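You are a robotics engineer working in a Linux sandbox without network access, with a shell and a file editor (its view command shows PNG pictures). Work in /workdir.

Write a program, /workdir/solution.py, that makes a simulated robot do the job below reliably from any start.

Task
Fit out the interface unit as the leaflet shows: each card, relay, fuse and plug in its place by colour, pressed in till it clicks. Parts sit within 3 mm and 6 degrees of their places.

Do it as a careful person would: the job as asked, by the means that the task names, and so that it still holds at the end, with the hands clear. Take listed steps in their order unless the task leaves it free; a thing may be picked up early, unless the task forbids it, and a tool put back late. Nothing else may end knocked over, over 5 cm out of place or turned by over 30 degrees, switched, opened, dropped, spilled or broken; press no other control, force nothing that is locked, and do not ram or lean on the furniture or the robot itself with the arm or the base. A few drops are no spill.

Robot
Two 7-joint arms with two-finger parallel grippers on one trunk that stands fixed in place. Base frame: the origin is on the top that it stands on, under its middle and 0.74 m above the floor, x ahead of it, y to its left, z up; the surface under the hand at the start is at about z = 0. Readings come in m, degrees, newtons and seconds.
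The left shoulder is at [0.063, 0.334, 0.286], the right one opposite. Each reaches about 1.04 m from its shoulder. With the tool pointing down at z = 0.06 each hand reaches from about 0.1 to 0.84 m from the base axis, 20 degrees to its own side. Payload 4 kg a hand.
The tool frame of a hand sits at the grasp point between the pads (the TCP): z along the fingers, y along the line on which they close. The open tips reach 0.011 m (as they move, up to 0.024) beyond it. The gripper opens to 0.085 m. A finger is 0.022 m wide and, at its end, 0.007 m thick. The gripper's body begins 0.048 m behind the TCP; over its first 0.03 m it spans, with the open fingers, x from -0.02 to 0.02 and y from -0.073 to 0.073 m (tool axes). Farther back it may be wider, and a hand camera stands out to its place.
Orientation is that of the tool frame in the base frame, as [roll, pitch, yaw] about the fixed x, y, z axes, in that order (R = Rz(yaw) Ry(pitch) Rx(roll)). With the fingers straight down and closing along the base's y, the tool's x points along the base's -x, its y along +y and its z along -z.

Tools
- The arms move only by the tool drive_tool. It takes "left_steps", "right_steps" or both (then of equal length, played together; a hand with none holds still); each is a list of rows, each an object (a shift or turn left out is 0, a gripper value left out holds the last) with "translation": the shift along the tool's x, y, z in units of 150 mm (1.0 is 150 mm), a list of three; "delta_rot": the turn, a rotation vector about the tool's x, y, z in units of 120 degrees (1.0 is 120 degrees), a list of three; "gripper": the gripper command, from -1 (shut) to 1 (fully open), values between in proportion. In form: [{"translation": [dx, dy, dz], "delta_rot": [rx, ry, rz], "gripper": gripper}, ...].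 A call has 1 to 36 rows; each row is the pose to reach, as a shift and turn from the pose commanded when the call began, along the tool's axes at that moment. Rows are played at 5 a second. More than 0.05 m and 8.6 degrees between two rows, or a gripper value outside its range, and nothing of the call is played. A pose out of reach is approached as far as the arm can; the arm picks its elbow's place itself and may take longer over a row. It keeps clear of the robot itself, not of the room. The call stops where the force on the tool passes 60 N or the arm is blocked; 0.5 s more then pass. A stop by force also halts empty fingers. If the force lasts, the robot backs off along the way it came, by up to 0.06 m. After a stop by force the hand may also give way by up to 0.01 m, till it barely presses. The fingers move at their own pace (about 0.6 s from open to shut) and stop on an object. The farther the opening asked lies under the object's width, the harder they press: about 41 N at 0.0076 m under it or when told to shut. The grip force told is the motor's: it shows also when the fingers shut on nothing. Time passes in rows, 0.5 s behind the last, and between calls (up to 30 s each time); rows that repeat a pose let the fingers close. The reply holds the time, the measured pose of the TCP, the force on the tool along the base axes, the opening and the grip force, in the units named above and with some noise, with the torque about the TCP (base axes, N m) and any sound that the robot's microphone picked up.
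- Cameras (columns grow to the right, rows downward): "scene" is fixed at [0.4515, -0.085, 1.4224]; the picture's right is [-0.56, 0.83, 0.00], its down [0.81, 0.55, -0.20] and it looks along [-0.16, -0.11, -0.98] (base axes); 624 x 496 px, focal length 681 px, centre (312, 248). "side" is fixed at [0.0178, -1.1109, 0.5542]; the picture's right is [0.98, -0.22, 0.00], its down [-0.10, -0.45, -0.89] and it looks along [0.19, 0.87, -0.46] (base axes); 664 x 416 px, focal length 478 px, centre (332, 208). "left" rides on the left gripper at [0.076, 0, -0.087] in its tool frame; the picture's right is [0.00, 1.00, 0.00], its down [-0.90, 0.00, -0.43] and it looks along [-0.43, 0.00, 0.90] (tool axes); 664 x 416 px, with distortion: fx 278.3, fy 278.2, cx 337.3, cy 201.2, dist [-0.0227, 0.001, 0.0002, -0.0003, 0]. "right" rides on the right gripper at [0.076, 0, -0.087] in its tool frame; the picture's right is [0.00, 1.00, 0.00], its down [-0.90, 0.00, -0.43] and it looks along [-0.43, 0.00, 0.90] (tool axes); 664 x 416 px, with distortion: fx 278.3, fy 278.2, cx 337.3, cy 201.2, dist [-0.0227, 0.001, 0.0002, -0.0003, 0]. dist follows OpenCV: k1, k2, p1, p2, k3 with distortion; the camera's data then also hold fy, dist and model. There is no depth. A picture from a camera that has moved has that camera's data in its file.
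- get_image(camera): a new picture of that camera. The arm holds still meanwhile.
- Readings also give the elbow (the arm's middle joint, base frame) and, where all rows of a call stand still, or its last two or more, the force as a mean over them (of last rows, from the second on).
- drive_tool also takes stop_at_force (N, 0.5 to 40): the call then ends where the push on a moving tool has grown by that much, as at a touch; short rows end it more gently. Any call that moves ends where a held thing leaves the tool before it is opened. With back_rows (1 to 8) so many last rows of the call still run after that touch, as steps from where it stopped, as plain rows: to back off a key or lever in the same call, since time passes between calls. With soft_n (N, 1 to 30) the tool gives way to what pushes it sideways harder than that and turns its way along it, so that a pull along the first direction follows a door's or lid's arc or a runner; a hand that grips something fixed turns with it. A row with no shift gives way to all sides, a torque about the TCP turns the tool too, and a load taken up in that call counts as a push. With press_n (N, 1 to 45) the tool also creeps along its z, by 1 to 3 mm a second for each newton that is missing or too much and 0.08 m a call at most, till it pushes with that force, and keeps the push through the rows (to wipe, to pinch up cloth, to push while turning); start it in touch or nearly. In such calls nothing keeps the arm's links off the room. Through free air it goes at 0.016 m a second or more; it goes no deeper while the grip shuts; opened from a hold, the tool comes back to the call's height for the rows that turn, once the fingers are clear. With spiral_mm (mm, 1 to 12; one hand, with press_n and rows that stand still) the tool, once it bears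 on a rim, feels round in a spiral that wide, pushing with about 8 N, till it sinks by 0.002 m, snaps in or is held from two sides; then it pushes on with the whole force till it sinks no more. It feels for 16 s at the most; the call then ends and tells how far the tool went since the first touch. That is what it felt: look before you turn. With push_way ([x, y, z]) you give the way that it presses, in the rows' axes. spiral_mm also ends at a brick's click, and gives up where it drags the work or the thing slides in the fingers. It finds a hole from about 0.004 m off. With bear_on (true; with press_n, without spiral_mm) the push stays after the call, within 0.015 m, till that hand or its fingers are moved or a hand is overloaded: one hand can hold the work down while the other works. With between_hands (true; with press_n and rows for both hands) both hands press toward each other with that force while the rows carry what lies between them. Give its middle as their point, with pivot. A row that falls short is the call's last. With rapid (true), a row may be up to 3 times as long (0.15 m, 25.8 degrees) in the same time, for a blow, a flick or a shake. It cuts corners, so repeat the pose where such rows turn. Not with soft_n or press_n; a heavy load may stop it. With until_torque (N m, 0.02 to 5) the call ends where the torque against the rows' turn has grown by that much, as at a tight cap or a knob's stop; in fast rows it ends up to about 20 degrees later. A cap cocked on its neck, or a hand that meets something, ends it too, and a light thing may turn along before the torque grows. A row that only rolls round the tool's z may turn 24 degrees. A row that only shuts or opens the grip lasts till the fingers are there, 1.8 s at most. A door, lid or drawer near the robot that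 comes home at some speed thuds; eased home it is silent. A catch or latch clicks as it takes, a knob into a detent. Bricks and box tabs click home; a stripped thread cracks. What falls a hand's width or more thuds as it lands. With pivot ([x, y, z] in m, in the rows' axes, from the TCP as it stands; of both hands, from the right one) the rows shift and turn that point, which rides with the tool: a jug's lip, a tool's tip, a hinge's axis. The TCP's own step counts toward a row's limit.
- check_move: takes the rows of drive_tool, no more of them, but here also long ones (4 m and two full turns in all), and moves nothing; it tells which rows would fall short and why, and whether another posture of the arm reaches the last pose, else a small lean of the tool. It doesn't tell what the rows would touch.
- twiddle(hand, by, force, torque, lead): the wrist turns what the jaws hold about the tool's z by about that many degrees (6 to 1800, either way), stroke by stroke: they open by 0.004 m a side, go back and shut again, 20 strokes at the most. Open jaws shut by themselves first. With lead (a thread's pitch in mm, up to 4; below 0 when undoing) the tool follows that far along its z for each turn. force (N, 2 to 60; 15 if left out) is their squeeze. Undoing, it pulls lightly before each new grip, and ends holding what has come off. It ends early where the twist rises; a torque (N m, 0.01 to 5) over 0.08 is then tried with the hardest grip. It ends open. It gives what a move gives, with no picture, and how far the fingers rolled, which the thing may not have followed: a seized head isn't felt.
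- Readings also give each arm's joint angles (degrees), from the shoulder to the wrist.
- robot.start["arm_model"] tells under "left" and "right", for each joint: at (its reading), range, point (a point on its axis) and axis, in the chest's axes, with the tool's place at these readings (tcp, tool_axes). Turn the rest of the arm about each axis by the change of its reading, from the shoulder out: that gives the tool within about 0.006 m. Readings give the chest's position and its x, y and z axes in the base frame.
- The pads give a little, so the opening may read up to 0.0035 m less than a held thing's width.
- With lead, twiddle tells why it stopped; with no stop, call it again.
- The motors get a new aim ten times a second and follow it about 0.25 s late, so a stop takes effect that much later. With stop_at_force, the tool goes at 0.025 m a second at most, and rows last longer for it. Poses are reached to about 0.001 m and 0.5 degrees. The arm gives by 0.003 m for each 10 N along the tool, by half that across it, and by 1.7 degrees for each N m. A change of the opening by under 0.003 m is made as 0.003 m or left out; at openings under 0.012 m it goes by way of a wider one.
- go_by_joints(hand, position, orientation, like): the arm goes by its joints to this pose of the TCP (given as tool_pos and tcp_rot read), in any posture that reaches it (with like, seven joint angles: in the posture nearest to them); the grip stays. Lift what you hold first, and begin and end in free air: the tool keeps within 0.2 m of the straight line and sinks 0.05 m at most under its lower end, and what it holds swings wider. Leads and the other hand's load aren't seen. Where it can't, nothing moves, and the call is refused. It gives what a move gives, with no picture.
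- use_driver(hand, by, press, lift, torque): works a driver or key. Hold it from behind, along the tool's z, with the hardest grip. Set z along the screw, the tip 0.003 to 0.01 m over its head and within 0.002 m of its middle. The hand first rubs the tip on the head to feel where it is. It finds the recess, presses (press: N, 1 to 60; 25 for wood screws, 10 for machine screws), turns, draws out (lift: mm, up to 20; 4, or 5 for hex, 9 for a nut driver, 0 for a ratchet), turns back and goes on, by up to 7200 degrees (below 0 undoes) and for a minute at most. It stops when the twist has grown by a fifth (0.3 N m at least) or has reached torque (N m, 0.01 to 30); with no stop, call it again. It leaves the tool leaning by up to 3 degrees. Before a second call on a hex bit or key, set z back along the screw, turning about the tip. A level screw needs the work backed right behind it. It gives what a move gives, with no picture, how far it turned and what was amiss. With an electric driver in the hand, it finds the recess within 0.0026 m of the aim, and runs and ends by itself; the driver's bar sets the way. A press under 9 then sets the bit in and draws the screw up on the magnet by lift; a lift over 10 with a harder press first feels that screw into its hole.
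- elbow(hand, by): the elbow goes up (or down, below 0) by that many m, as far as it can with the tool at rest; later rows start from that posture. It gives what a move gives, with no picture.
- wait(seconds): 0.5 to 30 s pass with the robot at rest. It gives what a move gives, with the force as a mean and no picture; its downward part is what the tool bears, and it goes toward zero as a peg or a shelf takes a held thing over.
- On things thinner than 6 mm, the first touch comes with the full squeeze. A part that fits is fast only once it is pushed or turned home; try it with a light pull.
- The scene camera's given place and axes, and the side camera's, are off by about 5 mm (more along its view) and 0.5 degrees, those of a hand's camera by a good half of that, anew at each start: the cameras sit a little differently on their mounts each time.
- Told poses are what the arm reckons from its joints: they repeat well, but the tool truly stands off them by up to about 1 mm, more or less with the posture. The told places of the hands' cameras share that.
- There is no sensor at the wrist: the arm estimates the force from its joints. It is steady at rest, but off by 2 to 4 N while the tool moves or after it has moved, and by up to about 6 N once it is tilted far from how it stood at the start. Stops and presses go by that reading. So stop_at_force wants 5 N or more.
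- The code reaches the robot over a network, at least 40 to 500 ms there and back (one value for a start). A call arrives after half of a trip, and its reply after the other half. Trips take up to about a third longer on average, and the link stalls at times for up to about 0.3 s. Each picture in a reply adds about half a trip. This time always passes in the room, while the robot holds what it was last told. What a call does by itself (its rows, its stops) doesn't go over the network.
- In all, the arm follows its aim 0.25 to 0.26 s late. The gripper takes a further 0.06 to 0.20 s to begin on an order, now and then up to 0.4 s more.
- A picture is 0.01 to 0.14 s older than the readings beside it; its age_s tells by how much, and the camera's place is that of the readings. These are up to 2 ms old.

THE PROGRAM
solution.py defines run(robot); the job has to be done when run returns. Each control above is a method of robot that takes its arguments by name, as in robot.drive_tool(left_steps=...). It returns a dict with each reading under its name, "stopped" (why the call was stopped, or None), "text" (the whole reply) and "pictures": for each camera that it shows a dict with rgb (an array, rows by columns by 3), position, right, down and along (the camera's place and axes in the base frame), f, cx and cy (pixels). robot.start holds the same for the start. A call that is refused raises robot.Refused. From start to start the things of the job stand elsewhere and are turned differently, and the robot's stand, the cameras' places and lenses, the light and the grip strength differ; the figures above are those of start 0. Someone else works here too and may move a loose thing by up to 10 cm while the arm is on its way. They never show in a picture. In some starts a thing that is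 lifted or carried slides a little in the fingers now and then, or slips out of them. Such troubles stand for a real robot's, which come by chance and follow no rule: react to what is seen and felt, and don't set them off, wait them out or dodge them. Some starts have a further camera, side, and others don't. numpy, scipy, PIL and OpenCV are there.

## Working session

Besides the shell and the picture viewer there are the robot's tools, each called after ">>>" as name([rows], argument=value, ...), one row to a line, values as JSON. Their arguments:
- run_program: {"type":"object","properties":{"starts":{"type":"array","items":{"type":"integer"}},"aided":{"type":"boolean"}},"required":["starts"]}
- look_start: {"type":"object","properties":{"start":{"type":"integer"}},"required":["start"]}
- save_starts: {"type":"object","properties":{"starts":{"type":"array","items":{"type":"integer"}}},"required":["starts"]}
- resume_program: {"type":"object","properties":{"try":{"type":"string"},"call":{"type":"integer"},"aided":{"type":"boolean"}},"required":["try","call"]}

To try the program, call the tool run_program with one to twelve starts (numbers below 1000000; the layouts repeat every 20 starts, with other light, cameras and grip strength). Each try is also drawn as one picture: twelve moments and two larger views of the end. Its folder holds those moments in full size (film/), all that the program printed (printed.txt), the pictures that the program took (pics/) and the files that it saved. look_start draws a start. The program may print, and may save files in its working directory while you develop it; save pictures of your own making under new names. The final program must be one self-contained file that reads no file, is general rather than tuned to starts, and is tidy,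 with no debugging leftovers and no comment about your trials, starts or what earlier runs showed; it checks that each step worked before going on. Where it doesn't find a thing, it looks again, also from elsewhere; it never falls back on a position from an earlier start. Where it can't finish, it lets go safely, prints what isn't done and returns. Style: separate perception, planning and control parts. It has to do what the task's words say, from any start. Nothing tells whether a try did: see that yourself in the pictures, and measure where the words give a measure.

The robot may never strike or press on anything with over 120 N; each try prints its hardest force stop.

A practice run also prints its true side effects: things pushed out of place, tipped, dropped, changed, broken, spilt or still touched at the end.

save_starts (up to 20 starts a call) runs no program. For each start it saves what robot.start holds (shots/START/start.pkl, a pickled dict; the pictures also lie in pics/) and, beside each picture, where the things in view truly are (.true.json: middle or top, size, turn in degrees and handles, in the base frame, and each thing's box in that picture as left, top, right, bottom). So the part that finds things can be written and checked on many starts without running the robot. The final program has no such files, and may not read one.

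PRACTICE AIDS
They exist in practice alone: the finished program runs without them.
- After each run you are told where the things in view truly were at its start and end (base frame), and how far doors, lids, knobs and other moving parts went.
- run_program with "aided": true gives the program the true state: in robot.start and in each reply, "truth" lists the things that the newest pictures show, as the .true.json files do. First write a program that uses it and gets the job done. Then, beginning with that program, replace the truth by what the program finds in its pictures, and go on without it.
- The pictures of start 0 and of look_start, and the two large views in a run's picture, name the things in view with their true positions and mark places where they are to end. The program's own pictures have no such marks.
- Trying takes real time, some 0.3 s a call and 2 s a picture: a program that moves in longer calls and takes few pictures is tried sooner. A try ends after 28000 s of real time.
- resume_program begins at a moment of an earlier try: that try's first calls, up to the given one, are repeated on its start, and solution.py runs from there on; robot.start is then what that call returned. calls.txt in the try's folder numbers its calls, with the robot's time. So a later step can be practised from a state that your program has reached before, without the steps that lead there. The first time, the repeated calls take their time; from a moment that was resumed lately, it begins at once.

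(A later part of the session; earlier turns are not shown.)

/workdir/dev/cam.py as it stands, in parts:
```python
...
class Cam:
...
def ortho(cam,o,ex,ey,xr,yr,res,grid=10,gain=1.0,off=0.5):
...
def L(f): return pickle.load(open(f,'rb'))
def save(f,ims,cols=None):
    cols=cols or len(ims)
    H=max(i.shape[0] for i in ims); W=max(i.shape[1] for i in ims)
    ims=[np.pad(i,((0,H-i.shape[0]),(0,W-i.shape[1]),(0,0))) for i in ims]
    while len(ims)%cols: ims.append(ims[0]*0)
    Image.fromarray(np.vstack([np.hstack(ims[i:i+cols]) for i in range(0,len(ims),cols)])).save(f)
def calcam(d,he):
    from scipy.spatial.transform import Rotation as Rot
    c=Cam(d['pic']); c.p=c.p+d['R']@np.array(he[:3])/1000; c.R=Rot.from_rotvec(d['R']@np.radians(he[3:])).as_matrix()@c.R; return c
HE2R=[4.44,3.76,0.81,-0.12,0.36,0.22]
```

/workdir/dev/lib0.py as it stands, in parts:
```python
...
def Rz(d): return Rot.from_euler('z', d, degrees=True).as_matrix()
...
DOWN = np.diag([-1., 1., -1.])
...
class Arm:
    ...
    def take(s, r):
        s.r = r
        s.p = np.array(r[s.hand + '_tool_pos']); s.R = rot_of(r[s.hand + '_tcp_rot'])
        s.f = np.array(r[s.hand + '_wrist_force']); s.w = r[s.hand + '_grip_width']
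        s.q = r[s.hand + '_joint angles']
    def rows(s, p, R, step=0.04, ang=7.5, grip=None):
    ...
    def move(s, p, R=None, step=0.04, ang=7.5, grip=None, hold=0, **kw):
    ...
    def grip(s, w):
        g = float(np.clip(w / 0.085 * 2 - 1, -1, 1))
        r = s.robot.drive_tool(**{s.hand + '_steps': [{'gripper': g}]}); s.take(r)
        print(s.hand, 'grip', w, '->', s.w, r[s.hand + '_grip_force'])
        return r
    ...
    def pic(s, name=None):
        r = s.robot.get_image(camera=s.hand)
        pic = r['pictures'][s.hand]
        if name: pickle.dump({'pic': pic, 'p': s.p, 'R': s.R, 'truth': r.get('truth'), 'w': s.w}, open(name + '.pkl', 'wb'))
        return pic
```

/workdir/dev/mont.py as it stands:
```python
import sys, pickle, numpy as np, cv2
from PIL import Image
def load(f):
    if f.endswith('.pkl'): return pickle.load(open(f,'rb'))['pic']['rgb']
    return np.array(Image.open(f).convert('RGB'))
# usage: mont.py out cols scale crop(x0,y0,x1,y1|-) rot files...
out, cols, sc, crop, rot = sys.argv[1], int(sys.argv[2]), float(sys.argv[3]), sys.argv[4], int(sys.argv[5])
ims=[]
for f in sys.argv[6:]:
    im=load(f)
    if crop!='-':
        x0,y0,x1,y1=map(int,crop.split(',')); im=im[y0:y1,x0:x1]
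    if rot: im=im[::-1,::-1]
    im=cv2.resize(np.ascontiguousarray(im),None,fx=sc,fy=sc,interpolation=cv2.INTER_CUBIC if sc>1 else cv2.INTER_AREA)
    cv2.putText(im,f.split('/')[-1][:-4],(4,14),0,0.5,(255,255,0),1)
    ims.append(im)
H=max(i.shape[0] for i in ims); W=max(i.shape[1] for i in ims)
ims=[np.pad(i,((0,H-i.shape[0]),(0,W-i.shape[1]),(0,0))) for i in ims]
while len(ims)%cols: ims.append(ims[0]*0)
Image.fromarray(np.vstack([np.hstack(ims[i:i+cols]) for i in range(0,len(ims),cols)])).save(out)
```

View /workdir/view/a.png

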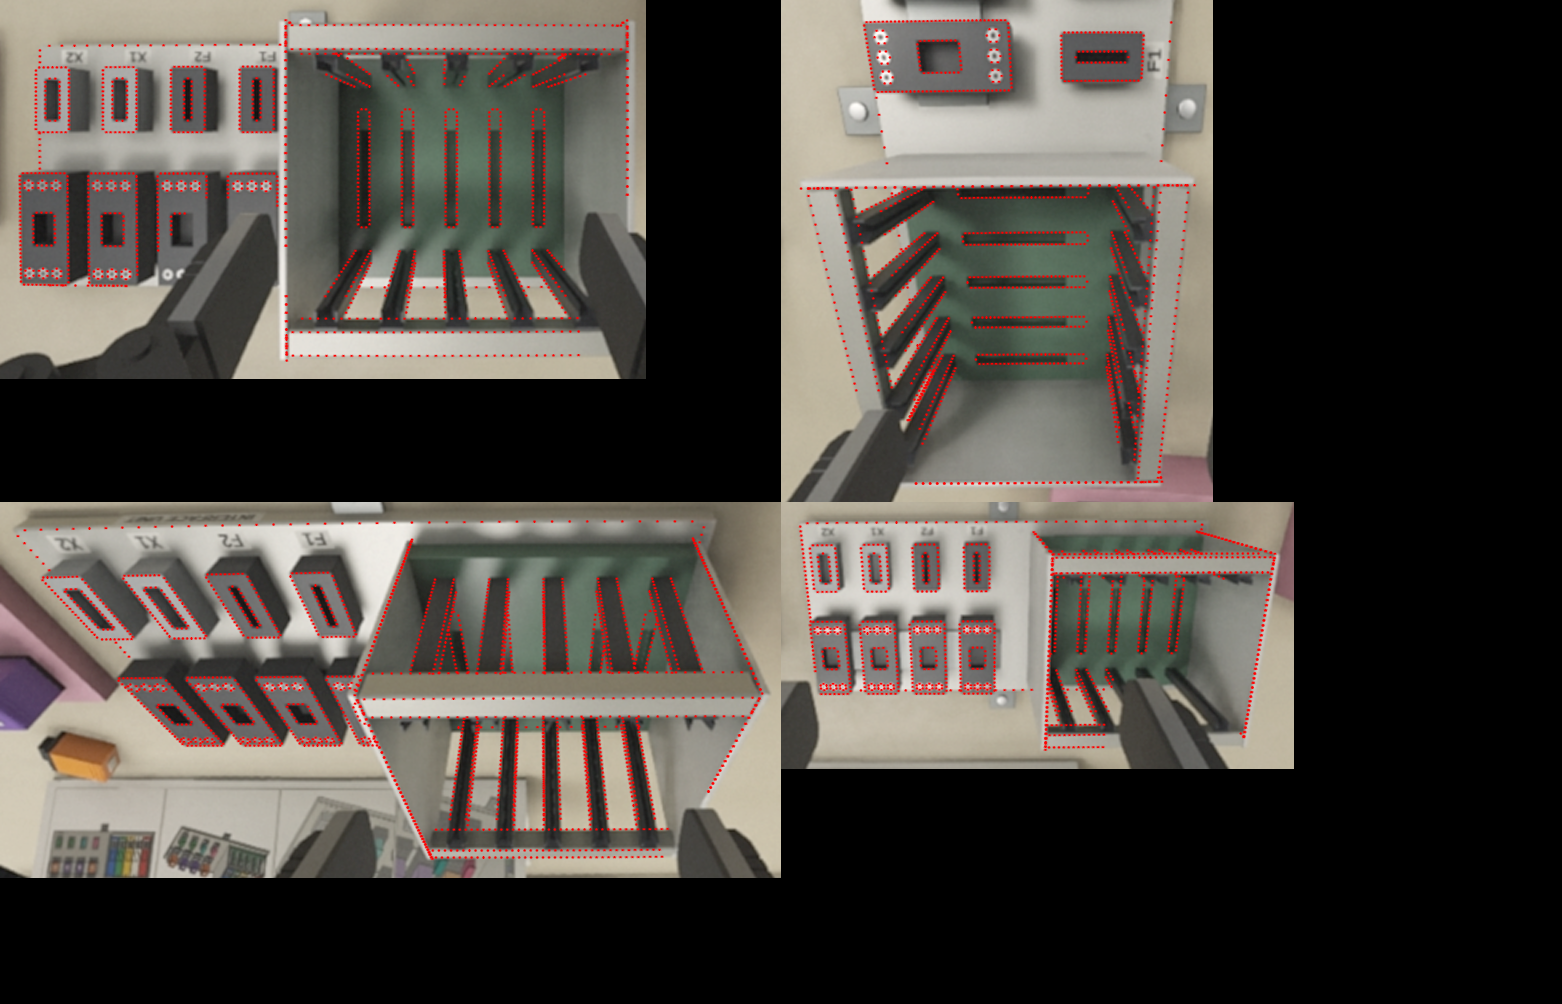

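>>> run_program(starts=[2], aided=true)

```text
start 2: the program ran to its end; ended at 241 s after 96 calls; force stops 0; side effects: none; picture: runs/006_start2/film.png
truly, at the start (base frame, m): red plug-in card middle [0.258, 0.354, 0.067], turned -96.0 degrees; white plug-in card middle [0.25, 0.275, 0.067], turned -96.0 degrees; yellow plug-in card middle [0.267, 0.434, 0.067], turned -96.0 degrees; green plug-in card middle [0.254, 0.314, 0.067], turned -96.0 degrees; blue plug-in card middle [0.262, 0.394, 0.067], turned -96.0 degrees; orange relay middle [0.332, -0.299, 0.03], turned -90.0 degrees; purple relay middle [0.332, -0.207, 0.03], turned -90.0 degrees; purple relay middle [0.332, -0.253, 0.03], turned -90.0 degrees; orange relay middle [0.428, -0.26, 0.011], turned 60.0 degrees; pink fuse middle [0.205, -0.428, 0.005], turned 40.0 degrees; teal fuse middle [0.203, -0.238, 0.005], turned 1.0 degrees; green terminal plug middle [0.268, -0.207, 0.022], turned -90.0 degrees; green terminal plug middle [0.14, -0.247, 0.008], turned 10.0 degrees; leaflet middle [0.569, -0.119, 0.133], turned -90.0 degrees; relay holder middle [0.3, -0.276, 0.008], turned -90.0 degrees; card holder middle [0.258, 0.356, 0.02], turned -96.0 degrees
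truly, at the end (base frame, m): red plug-in card middle [0.258, 0.353, 0.066], turned -96.0 degrees; white plug-in card middle [0.25, 0.275, 0.067], turned -96.0 degrees; yellow plug-in card middle [0.267, 0.434, 0.067], turned -96.0 degrees; green plug-in card middle [0.254, 0.314, 0.067], turned -96.0 degrees; blue plug-in card middle [0.263, 0.397, 0.067], turned -96.0 degrees; orange relay middle [0.332, -0.299, 0.03], turned -90.0 degrees; purple relay middle [0.332, -0.207, 0.03], turned -90.0 degrees; purple relay middle [0.332, -0.253, 0.03], turned -90.0 degrees; orange relay middle [0.428, -0.26, 0.011], turned 60.0 degrees; pink fuse middle [0.205, -0.428, 0.005], turned 40.0 degrees; teal fuse middle [0.203, -0.238, 0.005], turned 1.0 degrees; green terminal plug middle [0.268, -0.206, 0.022], turned -90.0 degrees; green terminal plug middle [0.14, -0.247, 0.008], turned 10.0 degrees; relay holder middle [0.3, -0.276, 0.008], turned -90.0 degrees; card holder middle [0.258, 0.356, 0.02], turned -96.0 degrees; leaflet middle [0.569, -0.119, 0.133], turned -90.0 degrees
 None [] t 163.6
right go [ 0.332 -0.299  0.25 ] [ 0.  -0.2  0.6] [24.4, -1.2, 18.2, 118.9, 0.2, 62.2, -96.1] None 171.9
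right move [ 0.332 -0.299  0.078] err [-0.7 -0.7 -0.6] rot 0.41 F [-0.5  0.2 -1.3] w 0.0281 stop None [] t 173.8
right move [ 0.332 -0.299  0.058] err [1.  0.2 3.4] rot 0.1 F [-1.7  0.1  0.3] w 0.0281 stop stopped in row 4 (right hand): the force on the tool changed by as much as was asked; the commanded pose now lies on the row's line, as far along as the tool got [] t 175.7
right grip 0.05 -> 0.0497 0.0
right move [ 0.332 -0.299  0.25 ] err [-0.1  0.   0.1] rot 0.14 F [ 0.5 -1.8 -0.2] w 0.0497 stop None [] t 179.0
right go [ 0.268 -0.207  0.25 ] [-0.2  0.1 -0.1] [26.9, -4.9, -3.1, 122.5, -0.4, 62.5, -119.7] None 181.2
right grip 0.05 -> 0.0497 0.0
right move [ 0.268 -0.207  0.087] err [ 0.3 -0.2 -0.1] rot 0.14 F [-0.1 -0.1  1.2] w 0.0497 stop None [] t 184.4
right move [ 0.268 -0.207  0.047] err [-0.2 -0.4  0.4] rot 0.14 F [-0.4 -0.1 -0.3] w 0.0497 stop None [] t 186.5
right grip 0 -> 0.0269 36.8
right move [ 0.268 -0.207  0.25 ] err [0.7 1.4 0.4] rot 0.33 F [ 1.  -1.7 -0.5] w 0.0269 stop None [] t 190.6
right move [ 0.33 -0.05  0.3 ] err [-1.2  0.3 -0.7] rot 0.0 F [-0.6 -1.3  0.6] w 0.0269 stop None [] t 193.0
left move [0.33   0.0288 0.3013] err [-1.4 -0.3  0.3] rot 0.2 F [2.7 1.6 1.8] w 0.0852 stop None [] t 195.4
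right go [ 0.33 -0.05  0.3 ] [-0.3  0.1 -0.4] [37.5, 12.5, -10.5, 94.0, 2.3, 73.7, -138.4] None 196.4
right go [ 0.33 -0.05  0.3 ] [0.  0.1 0. ] [94.3, 18.6, 65.3, 95.8, -17.4, 76.9, -161.1] None 201.2
right go [ 0.33 -0.05  0.3 ] [-0.3 -0.1 -0.1] [29.2, 13.1, -20.8, 93.9, 4.7, 73.7, 129.3] None 217.2
right go [ 0.33 -0.05  0.3 ] [-0.5 -0.4  0. ] [66.0, 12.2, 25.2, 95.0, -5.5, 74.1, 50.3] None 222.7
left move [0.33 0.3  0.33] err [ 0.7  0.2 -0.9] rot 0.21 F [ 1.7 -0.2  1.5] w 0.0852 stop None [] t 225.5
right go [ 0.268 -0.207  0.25 ] [ 0.4 -0.3  0.5] [-71.1, -31.6, -64.8, 121.1, -29.3, 75.7, -72.2] None 233.9
right move [ 0.268 -0.207  0.067] err [-0.2 -0.2  0.2] rot 0.28 F [ 1.2 -1.5 -0.1] w 0.0269 stop None [] t 235.7
right move [ 0.268 -0.207  0.047] err [0.2 0.9 1. ] rot 0.3 F [-0.5  0.2  1.5] w 0.0269 stop stopped in row 5 (right hand): the force on the tool changed by as much as was asked; the commanded pose now lies on the row's line, as far along as the tool got [] t 237.8
right grip 0.05 -> 0.0499 0.0
right move [ 0.268 -0.207  0.25 ] err [ 0.5 -0.4  0. ] rot 0.33 F [-0.2  0.6  0.4] w 0.0499 stop None [] t 241.1
```

```bash
cd /workdir; grep -E "touch|grip 0" runs/006_start2/printed.txt; python3 dev/mont.py view/a.png 4 1.5 190,60,490,380 1 runs/006_start2/{c0,c1,c2,c3,cv0,cv1,cv2,cv3}.pkl;  python3 dev/mont.py view/b.png 6 2.5 280,130,400,300 1 runs/006_start2/{r1,r2,rv0,rv1,rv2,rv3,p1,p2,pv0,pv1,pv2,pv3}.pkl
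```

```text
right grip 0.085 -> 0.0852 0.1
touch 0.085 [ 0.4201 -0.4499  0.0108] [ 0.8 -1.7  0.6]
right grip 0.03 -> 0.0295 0.0
touch 0.03 [ 0.42   -0.45    0.0231] [-0.6 -0.8  0.1]
right grip 0.011 -> 0.0108 0.0
touch 0.011 [ 0.4198 -0.4501  0.0241] [-0.7  0.4  0.8]
right grip 0.0 -> 0.0 29.0
touch 0.0 [ 0.42   -0.4499  0.0235] [-0.4  0.5 -1.1]
right grip 0.085 -> 0.0852 0.0
left grip 0.04 -> 0.0403 0.1
left grip 0.0 -> 0.0139 36.5
left grip 0.04 -> 0.0401 0.1
left grip 0.085 -> 0.0852 0.1
right grip 0.05 -> 0.0504 0.0
right grip 0 -> 0.0281 37.1
right grip 0.05 -> 0.0497 0.0
right grip 0.05 -> 0.0497 0.0
right grip 0 -> 0.0269 36.8
right grip 0.05 -> 0.0499 0.0
```

View /workdir/view/a.png

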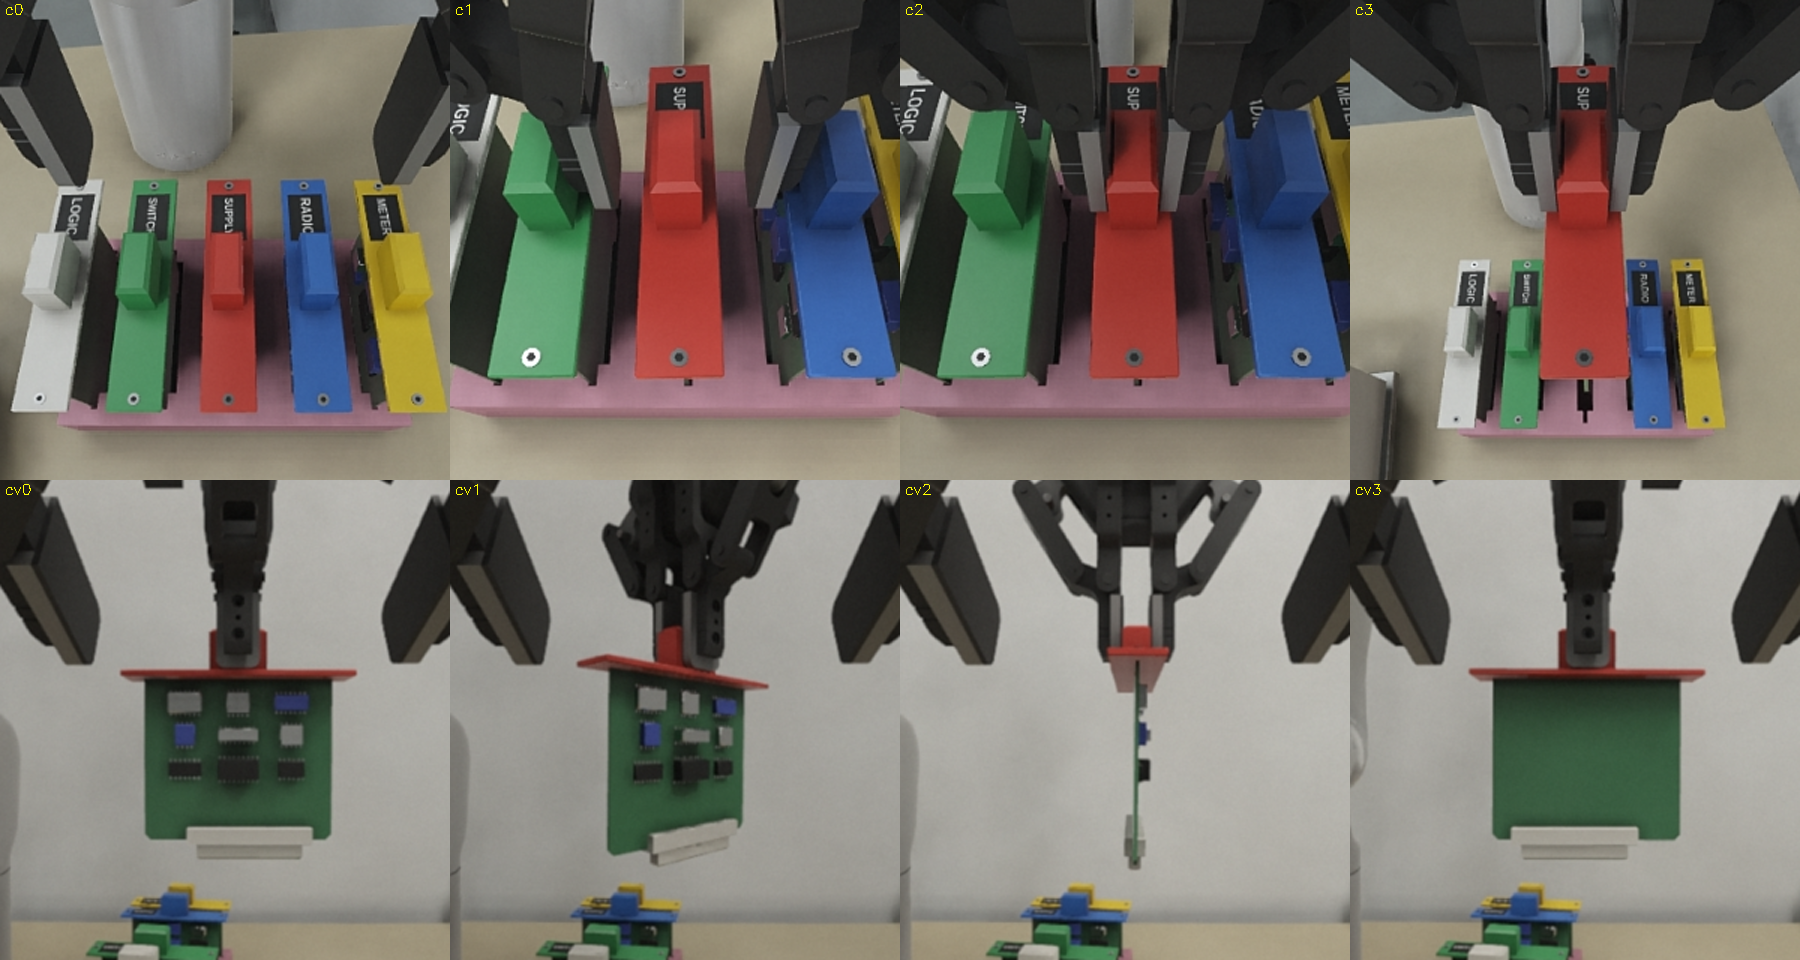

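View /workdir/view/b.png

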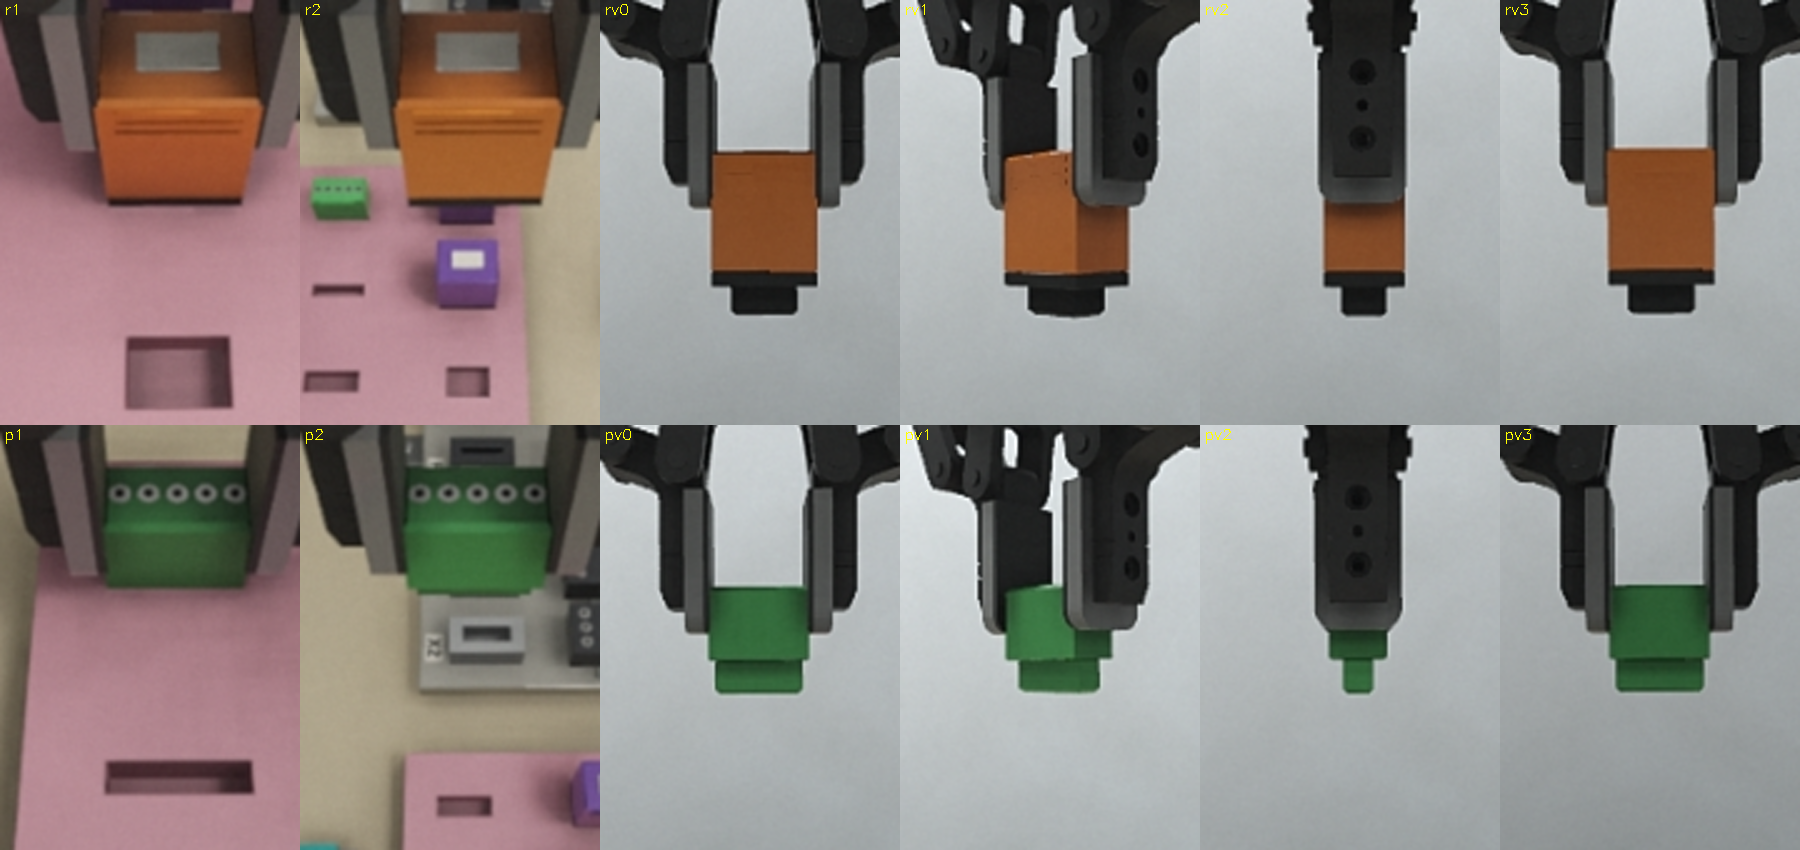

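```bash
cd /workdir/dev; python3 -c "
from cam import *
ims=[]
d=L('../runs/006_start2/cv0.pkl'); c=calcam(d,HE2R); p,R,w=d['other']
ims.append(ortho(c,p,R[:,0],R[:,2],(-70,70),(-10,135),0.2,gain=1.3))
d=L('../runs/006_start2/cv2.pkl'); c=calcam(d,HE2R); p,R,w=d['other']
ims.append(ortho(c,p,R[:,1],R[:,2],(-25,25),(-10,135),0.2,gain=1.3))
d=L('../runs/004_start2/fuse.pkl'); c=calcam(d,HE2R)
a=ortho(c,[0.203,-0.238,0.009],[0,-1,0],[-1,0,0],(-25,25),(-25,25),0.14,5)
d=L('../runs/006_start2/pv0.pkl'); c=Cam(d['pic']); p,R,w=d['other']
b=ortho(c,p+R[:,0]*0.006*np.sign(R[:,0]@(c.p-p)),R[:,1],R[:,2],(-25,25),(0,50),0.14,5)
ims.append(np.vstack([a,b]))
d=L('../runs/004_start2/fuse.pkl'); c=calcam(d,HE2R)
e=ortho(c,[0.3,-0.276,0.016],[0,-1,0],[-1,0,0],(-100,100),(-65,65),0.17)
save('../view/a.png',[np.hstack([i[:714] for i in ims]),e],1)
"
```

```text
(no output)
```

View /workdir/view/a.png

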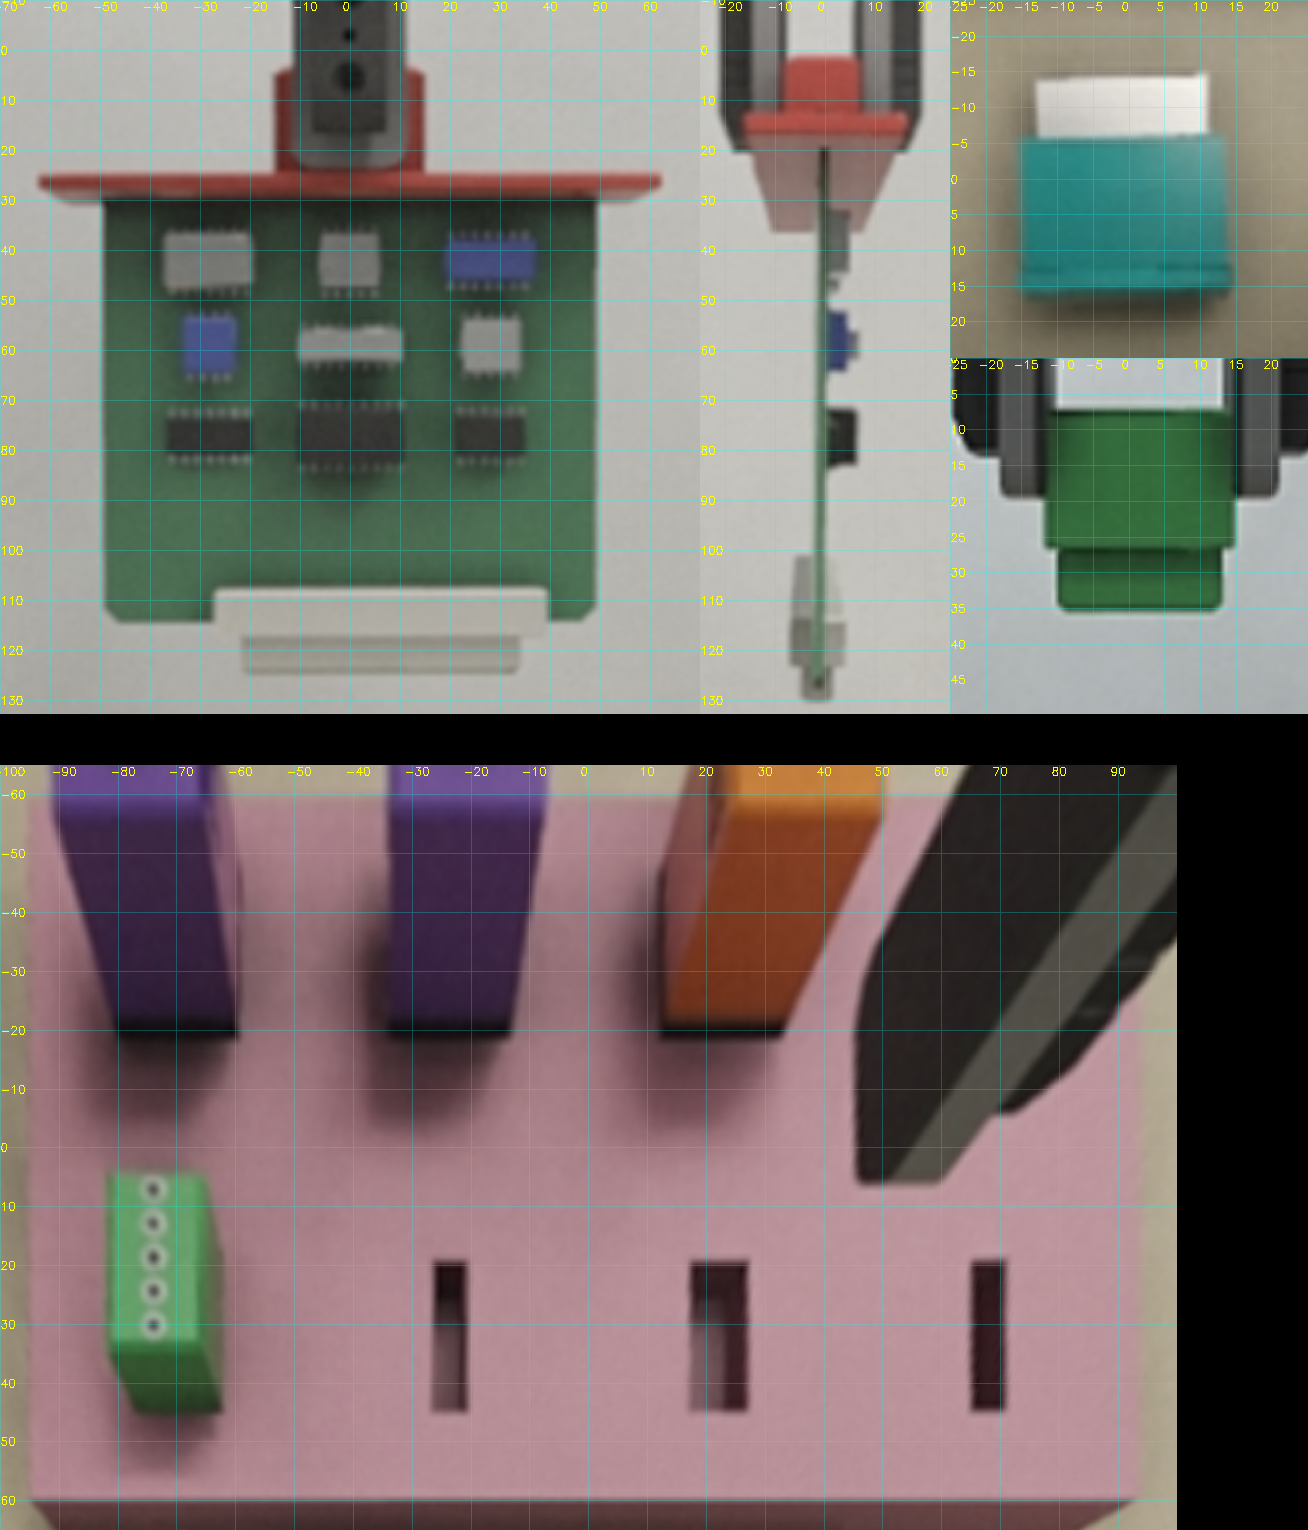

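```bash
cd /workdir; cat > dev/exp4.py <<'EOF'
def go(a, p, R, like=None):
    kw = {} if like is None else {'like': like}
    r = a.robot.go_by_joints(hand=a.hand, position=list(map(float, p)), orientation=list(Rot.from_matrix(R).as_euler('xyz', degrees=True)), **kw)
    a.take(r); print(a.hand, 'go', np.round(p, 3), np.round((a.p - p) * 1000, 1), a.q, r['stopped'], r['clock']); return r
def extra(r):
    return {k: v for k, v in r.items() if not k.startswith(('left_', 'right_', 'chest', 'left j', 'right j')) and k not in ('text', 'truth', 'pictures')}
def press(a, n, spiral=None, rows=3):
    kw = {'spiral_mm': spiral} if spiral else {}
    p0 = a.p.copy()
    r = a.robot.drive_tool(**{a.hand + '_steps': [{}] * rows}, press_n=n, push_way=list(a.R.T @ [0, 0, -1]), **kw); a.take(r)
    print('PRESS', n, spiral, np.round((a.p - p0) * 1000, 1), a.f, a.w, extra(r))
def fine(a, p, R):
    for i in range(3): a.move(p, R, hold=1)
def U(x, y, z): return np.array([319.35 + y, 18.9 - x, z]) / 1000
def run(robot):
    L, R = Arm(robot, 'left'), Arm(robot, 'right')
    R.move([0.42, -0.4, 0.3], DOWN)
    for (cx, cy), slot, off in (((0.258, 0.3555), 0, [0, 0, 0]), ((0.250, 0.276), 1, [0.001, 0.002, 0])):
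        T = Rz(-6 + 90) @ DOWN
        go(L, np.array([cx, cy, 0.3]), T); L.grip(0.045)
        L.move([cx, cy, 0.16], T); L.pic(f'c{slot}a'); L.move([cx, cy, 0.1315], T, hold=2); L.grip(0); L.pic(f'c{slot}b')
        L.move([cx, cy, 0.26], T, step=0.02); L.pic(f'c{slot}c')
        T = Rz(90) @ DOWN; p = U(-92 + (slot - 2) * 25.4, 0, 245) + off
        L.move(p + [0, 0, 0.015], T); fine(L, p, T); L.pic(f'c{slot}d')
        for z in (0.2, 0.15): print(extra(L.move([p[0], p[1], z], T, step=0.005, stop_at_force=10)))
        for n in (10, 20, 30, 40): press(L, n, rows=10)
        L.move(L.p + [0, 0, 0.008]); L.pic(f'c{slot}e')
        L.grip(0.045); L.move(L.p + [0, 0, 0.12]); L.pic(f'c{slot}f')
    L.move([0.35, 0.4, 0.3])
    # a standing relay, 1 mm off
    T = Rz(90) @ DOWN; p = np.array([0.332, -0.299, 0.055])
    go(R, p + [0, 0, 0.15], T); R.grip(0.045); R.move(p, T, hold=2); R.grip(0); R.move(p + [0, 0, 0.08], T)
    p = U(20, 34, 32 + 47 + 2) + [0.001, 0.001, 0]
    R.move(p + [0, 0, 0.05], T); fine(R, p, T); R.pic('r0'); press(R, 15, 3); press(R, 25); press(R, 35); R.pic('r1')
    R.grip(0.045); R.move(R.p + [0, 0, 0.15]); R.pic('r2')
    # the lying teal fuse: blade towards +x
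    u = np.array([-np.cos(np.radians(1)), -np.sin(np.radians(1)), 0]); n = np.array([0, 0, 1.]); al = np.radians(50)
    z = -np.cos(al) * n - np.sin(al) * u; x = np.sin(al) * n - np.cos(al) * u; T = np.c_[x, np.cross(z, x), z]
    print(robot.check_move(right_steps=R.rows([0.2, -0.238, 0.03], T, 0.1, 20))['text'])
    # the lying pink fuse: yaw 40
    u = -np.array([np.cos(np.radians(40)), np.sin(np.radians(40)), 0]); print(u)
    print(robot.check_move(right_steps=R.rows([0.205, -0.428, 0.03], T, 0.1, 20))['text'])
    # the lying relay
    u = np.array([np.cos(np.radians(60)), np.sin(np.radians(60)), 0])
    z = -np.cos(al) * n - np.sin(al) * u; x = np.sin(al) * n - np.cos(al) * u; T = np.c_[x, np.cross(z, x), z]
    c = np.array([0.428, -0.26, 0.0105])
    p = c + u * 0.004 - z * 0.023 + x * 0.011; p[2] = 0.003 + 0.023 * np.cos(al) + 0.011 * np.sin(al)
    go(R, p + [-0.1, 0, 0.25], T); R.move(p - z * 0.06, T); R.pic('l0'); R.move(p, T, step=0.01, hold=2, stop_at_force=10); R.grip(0); R.pic('l1')
    inhand_R = R.R.T @ np.c_[n, np.cross(u, n), u]; inhand_p = R.R.T @ (c - u * 0.022 - R.p)
    R.move(p + [-0.08, 0, 0.13], T); R.pic('l2')
    Tp = Rz(-90); T = Tp @ inhand_R.T; p = U(140, 34, 34) - T @ inhand_p
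    go(R, p + [0, 0, 0.15], T); fine(R, p, T); R.pic('l3'); press(R, 15, 3); press(R, 25); press(R, 35); R.pic('l4')
    R.grip(0.045); R.move(R.p - T[:, 2] * 0.08); R.pic('l5')
EOF
cat dev/lib0.py dev/exp4.py > solution.py
```

```text
(no output)
```

>>> run_program(starts=[2], aided=true)

```text
start 2: the program ran to its end; ended at 166 s after 91 calls; force stops 0; side effects: none; picture: runs/007_start2/film.png
truly, at the start (base frame, m): red plug-in card middle [0.258, 0.354, 0.067], turned -96.0 degrees; white plug-in card middle [0.25, 0.275, 0.067], turned -96.0 degrees; yellow plug-in card middle [0.267, 0.434, 0.067], turned -96.0 degrees; green plug-in card middle [0.254, 0.314, 0.067], turned -96.0 degrees; blue plug-in card middle [0.262, 0.394, 0.067], turned -96.0 degrees; orange relay middle [0.332, -0.299, 0.03], turned -90.0 degrees; purple relay middle [0.332, -0.207, 0.03], turned -90.0 degrees; purple relay middle [0.332, -0.253, 0.03], turned -90.0 degrees; orange relay middle [0.428, -0.26, 0.011], turned 60.0 degrees; pink fuse middle [0.205, -0.428, 0.005], turned 40.0 degrees; teal fuse middle [0.203, -0.238, 0.005], turned 1.0 degrees; green terminal plug middle [0.268, -0.207, 0.022], turned -90.0 degrees; green terminal plug middle [0.14, -0.247, 0.008], turned 10.0 degrees; leaflet middle [0.569, -0.119, 0.133], turned -90.0 degrees; relay holder middle [0.3, -0.276, 0.008], turned -90.0 degrees; card holder middle [0.258, 0.356, 0.02], turned -96.0 degrees
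truly, at the end (base frame, m): red plug-in card middle [0.32, 0.161, 0.077], turned -90.0 degrees; white plug-in card middle [0.332, 0.092, 0.12], turned -26.0 degrees; yellow plug-in card middle [0.267, 0.434, 0.067], turned -96.0 degrees; green plug-in card middle [0.254, 0.314, 0.067], turned -96.0 degrees; blue plug-in card middle [0.262, 0.394, 0.067], turned -96.0 degrees; orange relay middle [0.354, -0.001, 0.047], turned -90.0 degrees; purple relay middle [0.332, -0.207, 0.03], turned -90.0 degrees; purple relay middle [0.332, -0.253, 0.03], turned -90.0 degrees; orange relay middle [0.354, -0.122, 0.047], turned -91.0 degrees; pink fuse middle [0.205, -0.428, 0.005], turned 40.0 degrees; teal fuse middle [0.203, -0.238, 0.005], turned 1.0 degrees; green terminal plug middle [0.268, -0.207, 0.022], turned -90.0 degrees; green terminal plug middle [0.14, -0.247, 0.008], turned 10.0 degrees; relay holder middle [0.3, -0.276, 0.008], turned -90.0 degrees; leaflet middle [0.586, -0.118, 0.133], turned -88.0 degrees; card holder middle [0.258, 0.356, 0.02], turned -96.0 degrees
nap'}
PRESS 35 None [-0.1 -0.1 -0.3] [-10.1  -7.7  33.6] 0.0281 {'stopped': None, 'clock': 123.4}
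right grip 0.045 -> 0.0449 0.0
right move [3.550e-01 3.000e-04 2.222e-01] err [  1.    1.  -16.4] rot 0.32 F [ 0.3 -0.9 -1.8] w 0.0449 stop None [] t 127.6
right hand would fall short: row 4, 5, 6 (row 4: joint 4 at its end (1 is at the shoulder); short by 0.005 m and 1.0 degrees; no clear posture reaches the last pose from here; it does with the tool turned by [-13.0, -21.0, -16.0] degrees about the base axes)
[-0.76604444 -0.64278761 -0.        ]
right hand would fall short: row 3, 4, 5, 6 (row 3: joint 4 at its end (1 is at the shoulder); short by 0.006 m and 1.0 degrees; no clear posture reaches the last pose from here; it does with the tool turned by [19.0, 0.0, 23.0] degrees about the base axes)
right go [ 0.335 -0.247  0.276] [ 0.   0.2 -0.2] [-108.3, -50.1, -107.9, 89.0, -3.6, 99.2, -115.7] None 132.7
right move [ 0.4583 -0.2076  0.0648] err [ 0.2 -0.2 -0.1] rot 0.17 F [-1.3  0.1  1.5] w 0.0449 stop None [] t 134.9
right move [ 0.4353 -0.2474  0.0262] err [-0.8 -0.7  0.8] rot 0.17 F [0.3 0.4 1.7] w 0.0449 stop None [] t 139.0
right grip 0 -> 0.0281 36.4
right move [ 0.3553 -0.2474  0.1562] err [0.1 0.8 0.2] rot 0.27 F [0.1 0.1 0.6] w 0.0281 stop None [] t 142.5
right go [ 0.353 -0.138  0.22 ] [0.5 0.1 0.6] [-132.7, -24.2, -112.0, 125.9, -60.3, 78.8, -36.0] None 148.6
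right move [ 0.353  -0.1378  0.0698] err [-0.3  0.2  0.5] rot 0.06 F [ 1.1 -1.1  2. ] w 0.0281 stop None [] t 150.4
right move [ 0.353  -0.1378  0.0698] err [-0.3  0.2  0.5] rot 0.06 F [ 1.3 -0.6  2. ] w 0.0281 stop None [] t 151.6
right move [ 0.353  -0.1378  0.0698] err [-0.3  0.1  0.4] rot 0.21 F [ 1.  -0.9  4.3] w 0.0281 stop None [] t 152.8
PRESS 15 3 [ 0.9 -3.2 -8.6] [ 0.9 -1.7 -0.3] 0.0281 {'stopped': 'stopped in row 3 (right hand): it sank and bears again, or is held from two sides; the commanded pose is now the measured one', 'clock': 159.7, 'the right tool went since the first touch': [0.0009, -0.0033, -0.0087], 'heard': 'snap', 'stopped in row 3 (right hand)': 'it sank and bears again, or is held from two sides; the commanded pose is now the measured one'}
PRESS 25 None [ 0.1 -0.9 -0.7] [-2.4 -4.8 23.6] 0.0281 {'stopped': None, 'clock': 161.1}
PRESS 35 None [ 0.  -0.2 -0.1] [-4.1 -6.2 35.9] 0.0281 {'stopped': None, 'clock': 162.5}
right grip 0.045 -> 0.0449 0.1
right move [ 0.3539 -0.1935  0.1221] err [ -0.3   2.7 -13.8] rot 1.84 F [ 0.3  0.4 -2.4] w 0.0449 stop None [] t 165.9
```

```bash
cd /workdir; cut -c1-420 runs/007_start2/printed.txt | sed 's/stop None \[\]//; s/the commanded pose now.*got//' | head -60
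```

```text
right move [ 0.42 -0.4   0.3 ] err [-0.7 -0.8 -0.5] rot 0.36 F [-0.3  0.  -0.5] w 0.0852  t 1.5
left go [0.258 0.356 0.3  ] [0.  0.1 0. ] [-15.1, -14.4, -5.3, 119.7, -1.4, 74.3, 106.2] None 4.3
left grip 0.045 -> 0.0451 0.1
left move [0.258  0.3555 0.16  ] err [-0.6 -0.6 -0.1] rot 0.22 F [ 0.8 -0.3 -0.3] w 0.0451  t 7.4
left move [0.258  0.3555 0.1315] err [-0.3 -0.2  0.5] rot 0.14 F [1.2 0.2 1.2] w 0.0451  t 9.3
left grip 0 -> 0.03 37.0
left move [0.258  0.3555 0.26  ] err [ 0.   0.  -0.5] rot 0.22 F [ 0.2  0.6 -0.1] w 0.03  t 13.9
left move [0.3194 0.1617 0.26  ] err [1.3 1.2 0.1] rot 0.25 F [-1.7 -0.4 -0.9] w 0.03  t 17.2
left move [0.3194 0.1617 0.245 ] err [-0.4 -0.5 -0.3] rot 0.41 F [-0.5  0.9  0. ] w 0.03  t 18.4
left move [0.3194 0.1617 0.245 ] err [ 0.3 -0.3 -0.6] rot 0.17 F [-0.2  0.1  0.1] w 0.03  t 20.4
left move [0.3194 0.1617 0.245 ] err [ 0.4 -0.2  0.2] rot 0.24 F [0.  0.2 0.2] w 0.03  t 21.6
left move [0.3194 0.1617 0.2   ] err [ 0.  -1.3  0.7] rot 0.32 F [ 1.9 -2.1  0.9] w 0.03  t 24.9
{'stopped': None, 'clock': 24.9}
left move [0.3194 0.1617 0.15  ] err [-0.2  1.2  0.3] rot 0.3 F [4.1 0.3 5.4] w 0.03  t 28.1
{'stopped': None, 'clock': 28.1}
PRESS 10 None [-0.1  0.  -1.9] [3.6 0.5 6.7] 0.03 {'stopped': None, 'clock': 30.9}
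PRESS 20 None [ 0.  -0.2 -2.9] [ 1.4  1.6 17.8] 0.03 {'stopped': None, 'clock': 33.7}
PRESS 30 None [ 0.9  0.3 -3.3] [-0.2  2.9 29.2] 0.03 {'stopped': None, 'clock': 36.5, 'heard': 'snap'}
PRESS 40 None [ 0.  -0.1  0. ] [-2.1  4.3 39.8] 0.03 {'stopped': None, 'clock': 39.3}
left move [0.32   0.1629 0.1502] err [-0.1  0.  -8. ] rot 0.0 F [ 1.5  1.4 18.6] w 0.03  t 40.3
left grip 0.045 -> 0.0451 0.1
left move [0.3198 0.1631 0.2622] err [-1.3  0.3 -6.3] rot 0.22 F [ 0.5  0.5 -1.4] w 0.0449  t 44.0
left go [0.25  0.276 0.3  ] [ 0.  -0.1  0. ] [8.1, -14.4, -5.4, 119.8, -1.3, 74.6, 82.7] None 47.0
left grip 0.045 -> 0.0449 0.0
left move [0.25  0.276 0.16 ] err [ 0.1 -0.5  0.9] rot 0.2 F [-1.  -0.2  0.9] w 0.0449  t 49.6
left move [0.25   0.276  0.1315] err [-0.2  0.4 -0.8] rot 0.28 F [0.1 0.8 1. ] w 0.0449  t 51.6
left grip 0 -> 0.03 36.7
left move [0.25  0.276 0.26 ] err [-0.1  0.4  0.4] rot 0.42 F [ 1.3  1.2 -0.5] w 0.03  t 56.2
left move [0.3204 0.1383 0.26  ] err [ 0.6 -1.  -0.1] rot 0.73 F [-0.5  1.2  2.8] w 0.03  t 58.3
left move [0.3204 0.1383 0.245 ] err [ 0.6 -2.7 13.6] rot 0.36 F [-3.5 -0.9 33.5] w 0.03  t 59.5
left move [0.3204 0.1383 0.245 ] err [-0.1 -1.1 -6.8] rot 1.24 F [-3.9 -4.4 16.9] w 0.03  t 60.8
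left move [0.3204 0.1383 0.245 ] err [-0.1  1.  -6.2] rot 0.32 F [-1.2 -5.6  3.4] w 0.03  t 62.0
left move [0.3204 0.1383 0.2   ] err [ 0.   0.3 38.7] rot 0.28 F [-1.3 -0.2  2.1] w 0.03 stop stopped in row 3 (left hand): the force on the tool changed by as much as was asked;  [] t 63.8
{'stopped': "stopped in row 3 (left hand): the force on the tool changed by as much as was asked; "}
left move [0.3204 0.1383 0.15  ] err [-0.1 -0.2 88.6] rot 0.14 F [-1.8  0.4  1.8] w 0.03 stop stopped in row 2 (left hand): the force on the tool changed by as much as was asked;  [] t 65.1
{'stopped': "stopped in row 2 (left hand): the force on the tool changed by as much as was asked; "}
PRESS 10 None [ 0.1 -0.2  0. ] [-2.5 -0.2  8.2] 0.03 {'stopped': None, 'clock': 67.9}
PRESS 20 None [ 0.6 -1.  -0.3] [-3.4 -0.5 19. ] 0.03 {'stopped': None, 'clock': 70.8}
PRESS 30 None [ 1.1 -1.3 -0.6] [-2.6 -1.9 26.7] 0.03 {'stopped': None, 'clock': 73.6}
PRESS 40 None [ 0.7 -2.1 -0.5] [-3.9 -3.8 40.1] 0.03 {'stopped': None, 'clock': 76.4}
left move [0.3228 0.1335 0.2452] err [ 0.1  1.2 -7.9] rot 0.24 F [-0.9 -3.8 22.5] w 0.03  t 77.4
left grip 0.045 -> 0.0451 0.1
left move [0.3232 0.1346 0.3576] err [-3.2  2.9 -9.9] rot 0.81 F [-0.5  0.2 -0.3] w 0.0451  t 81.6
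left move [0.35 0.4  0.3 ] err [ 0.3  0.3 -0.3] rot 0.14 F [ 0.2  1.6 -0.8] w 0.0451  t 84.5
right go [ 0.332 -0.299  0.205] [0.3 0.3 0.2] [-115.0, -54.3, -64.7, 122.7, -47.1, 88.5, -24.5] None 94.8
right grip 0.045 -> 0.0451 0.2
right move [ 0.332 -0.299  0.055] err [-0.5  0.1 -0.3] rot 0.17 F [-1.1 -2.4  1.1] w 0.0451  t 98.3
right grip 0 -> 0.0281 36.9
right move [ 0.332 -0.299  0.135] err [ 0.2 -0.1  0. ] rot 0.2 F [-0.3 -0.9 -3.2] w 0.0281  t 101.6
right move [ 3.544e-01 -1.000e-04  1.310e-01] err [ 0.6 -0.4  0.5] rot 0.32 F [ 0.8  0.1 -1.7] w 0.0281  t 104.8
right move [ 3.544e-01 -1.000e-04  8.100e-02] err [ 0.5  0.9 -0.3] rot 0.22 F [-0.4 -0.8 -0.9] w 0.0281  t 107.0
right move [ 3.544e-01 -1.000e-04  8.100e-02] err [-0.1 -0.5  0.6] rot 0.37 F [-1.6 -0.8 -1. ] w 0.0281  t 108.2
right move [ 3.544e-01 -1.000e-04  8.100e-02] err [-0.5  0.2  0.1] rot 0.22 F [-2.7 -0.8 -0.4] w 0.0281  t 109.4
PRESS 15 3 [ 1.6  0.6 -5.2] [-1.9 -1.2 -0.6] 0.0281 {'stopped': 'stopped in row 3 (right hand): it sank and bears again, or is held from two sides; the commanded pose is now the measured one', 'clock': 120.6, 'the right tool went since the first touch': [0.0008, 0.0016, -0.0029], 'stopped in row 3 (right hand)': 'it sank and bears again, or is held from two sides; the commanded pose is now the measured one'}
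PRESS 25 None [-0.3 -0.2 -3.6] [-6.8 -5.5 21.3] 0.0281 {'stopped': None, 'clock': 122.0, 'heard': 'snap'}
PRESS 35 None [-0.1 -0.1 -0.3] [-10.1  -7.7  33.6] 0.0281 {'stopped': None, 'clock': 123.4}
right grip 0.045 -> 0.0449 0.0
right move [3.550e-01 3.000e-04 2.222e-01] err [  1.    1.  -16.4] rot 0.32 F [ 0.3 -0.9 -1.8] w 0.0449  t 127.6
right hand would fall short: row 4, 5, 6 (row 4: joint 4 at its end (1 is at the shoulder); short by 0.005 m and 1.0 degrees; no clear posture reaches the last pose from here; it does with the tool turned by [-13.0, -21.0, -16.0] degrees about the base axes)
[-0.76604444 -0.64278761 -0.        ]
```

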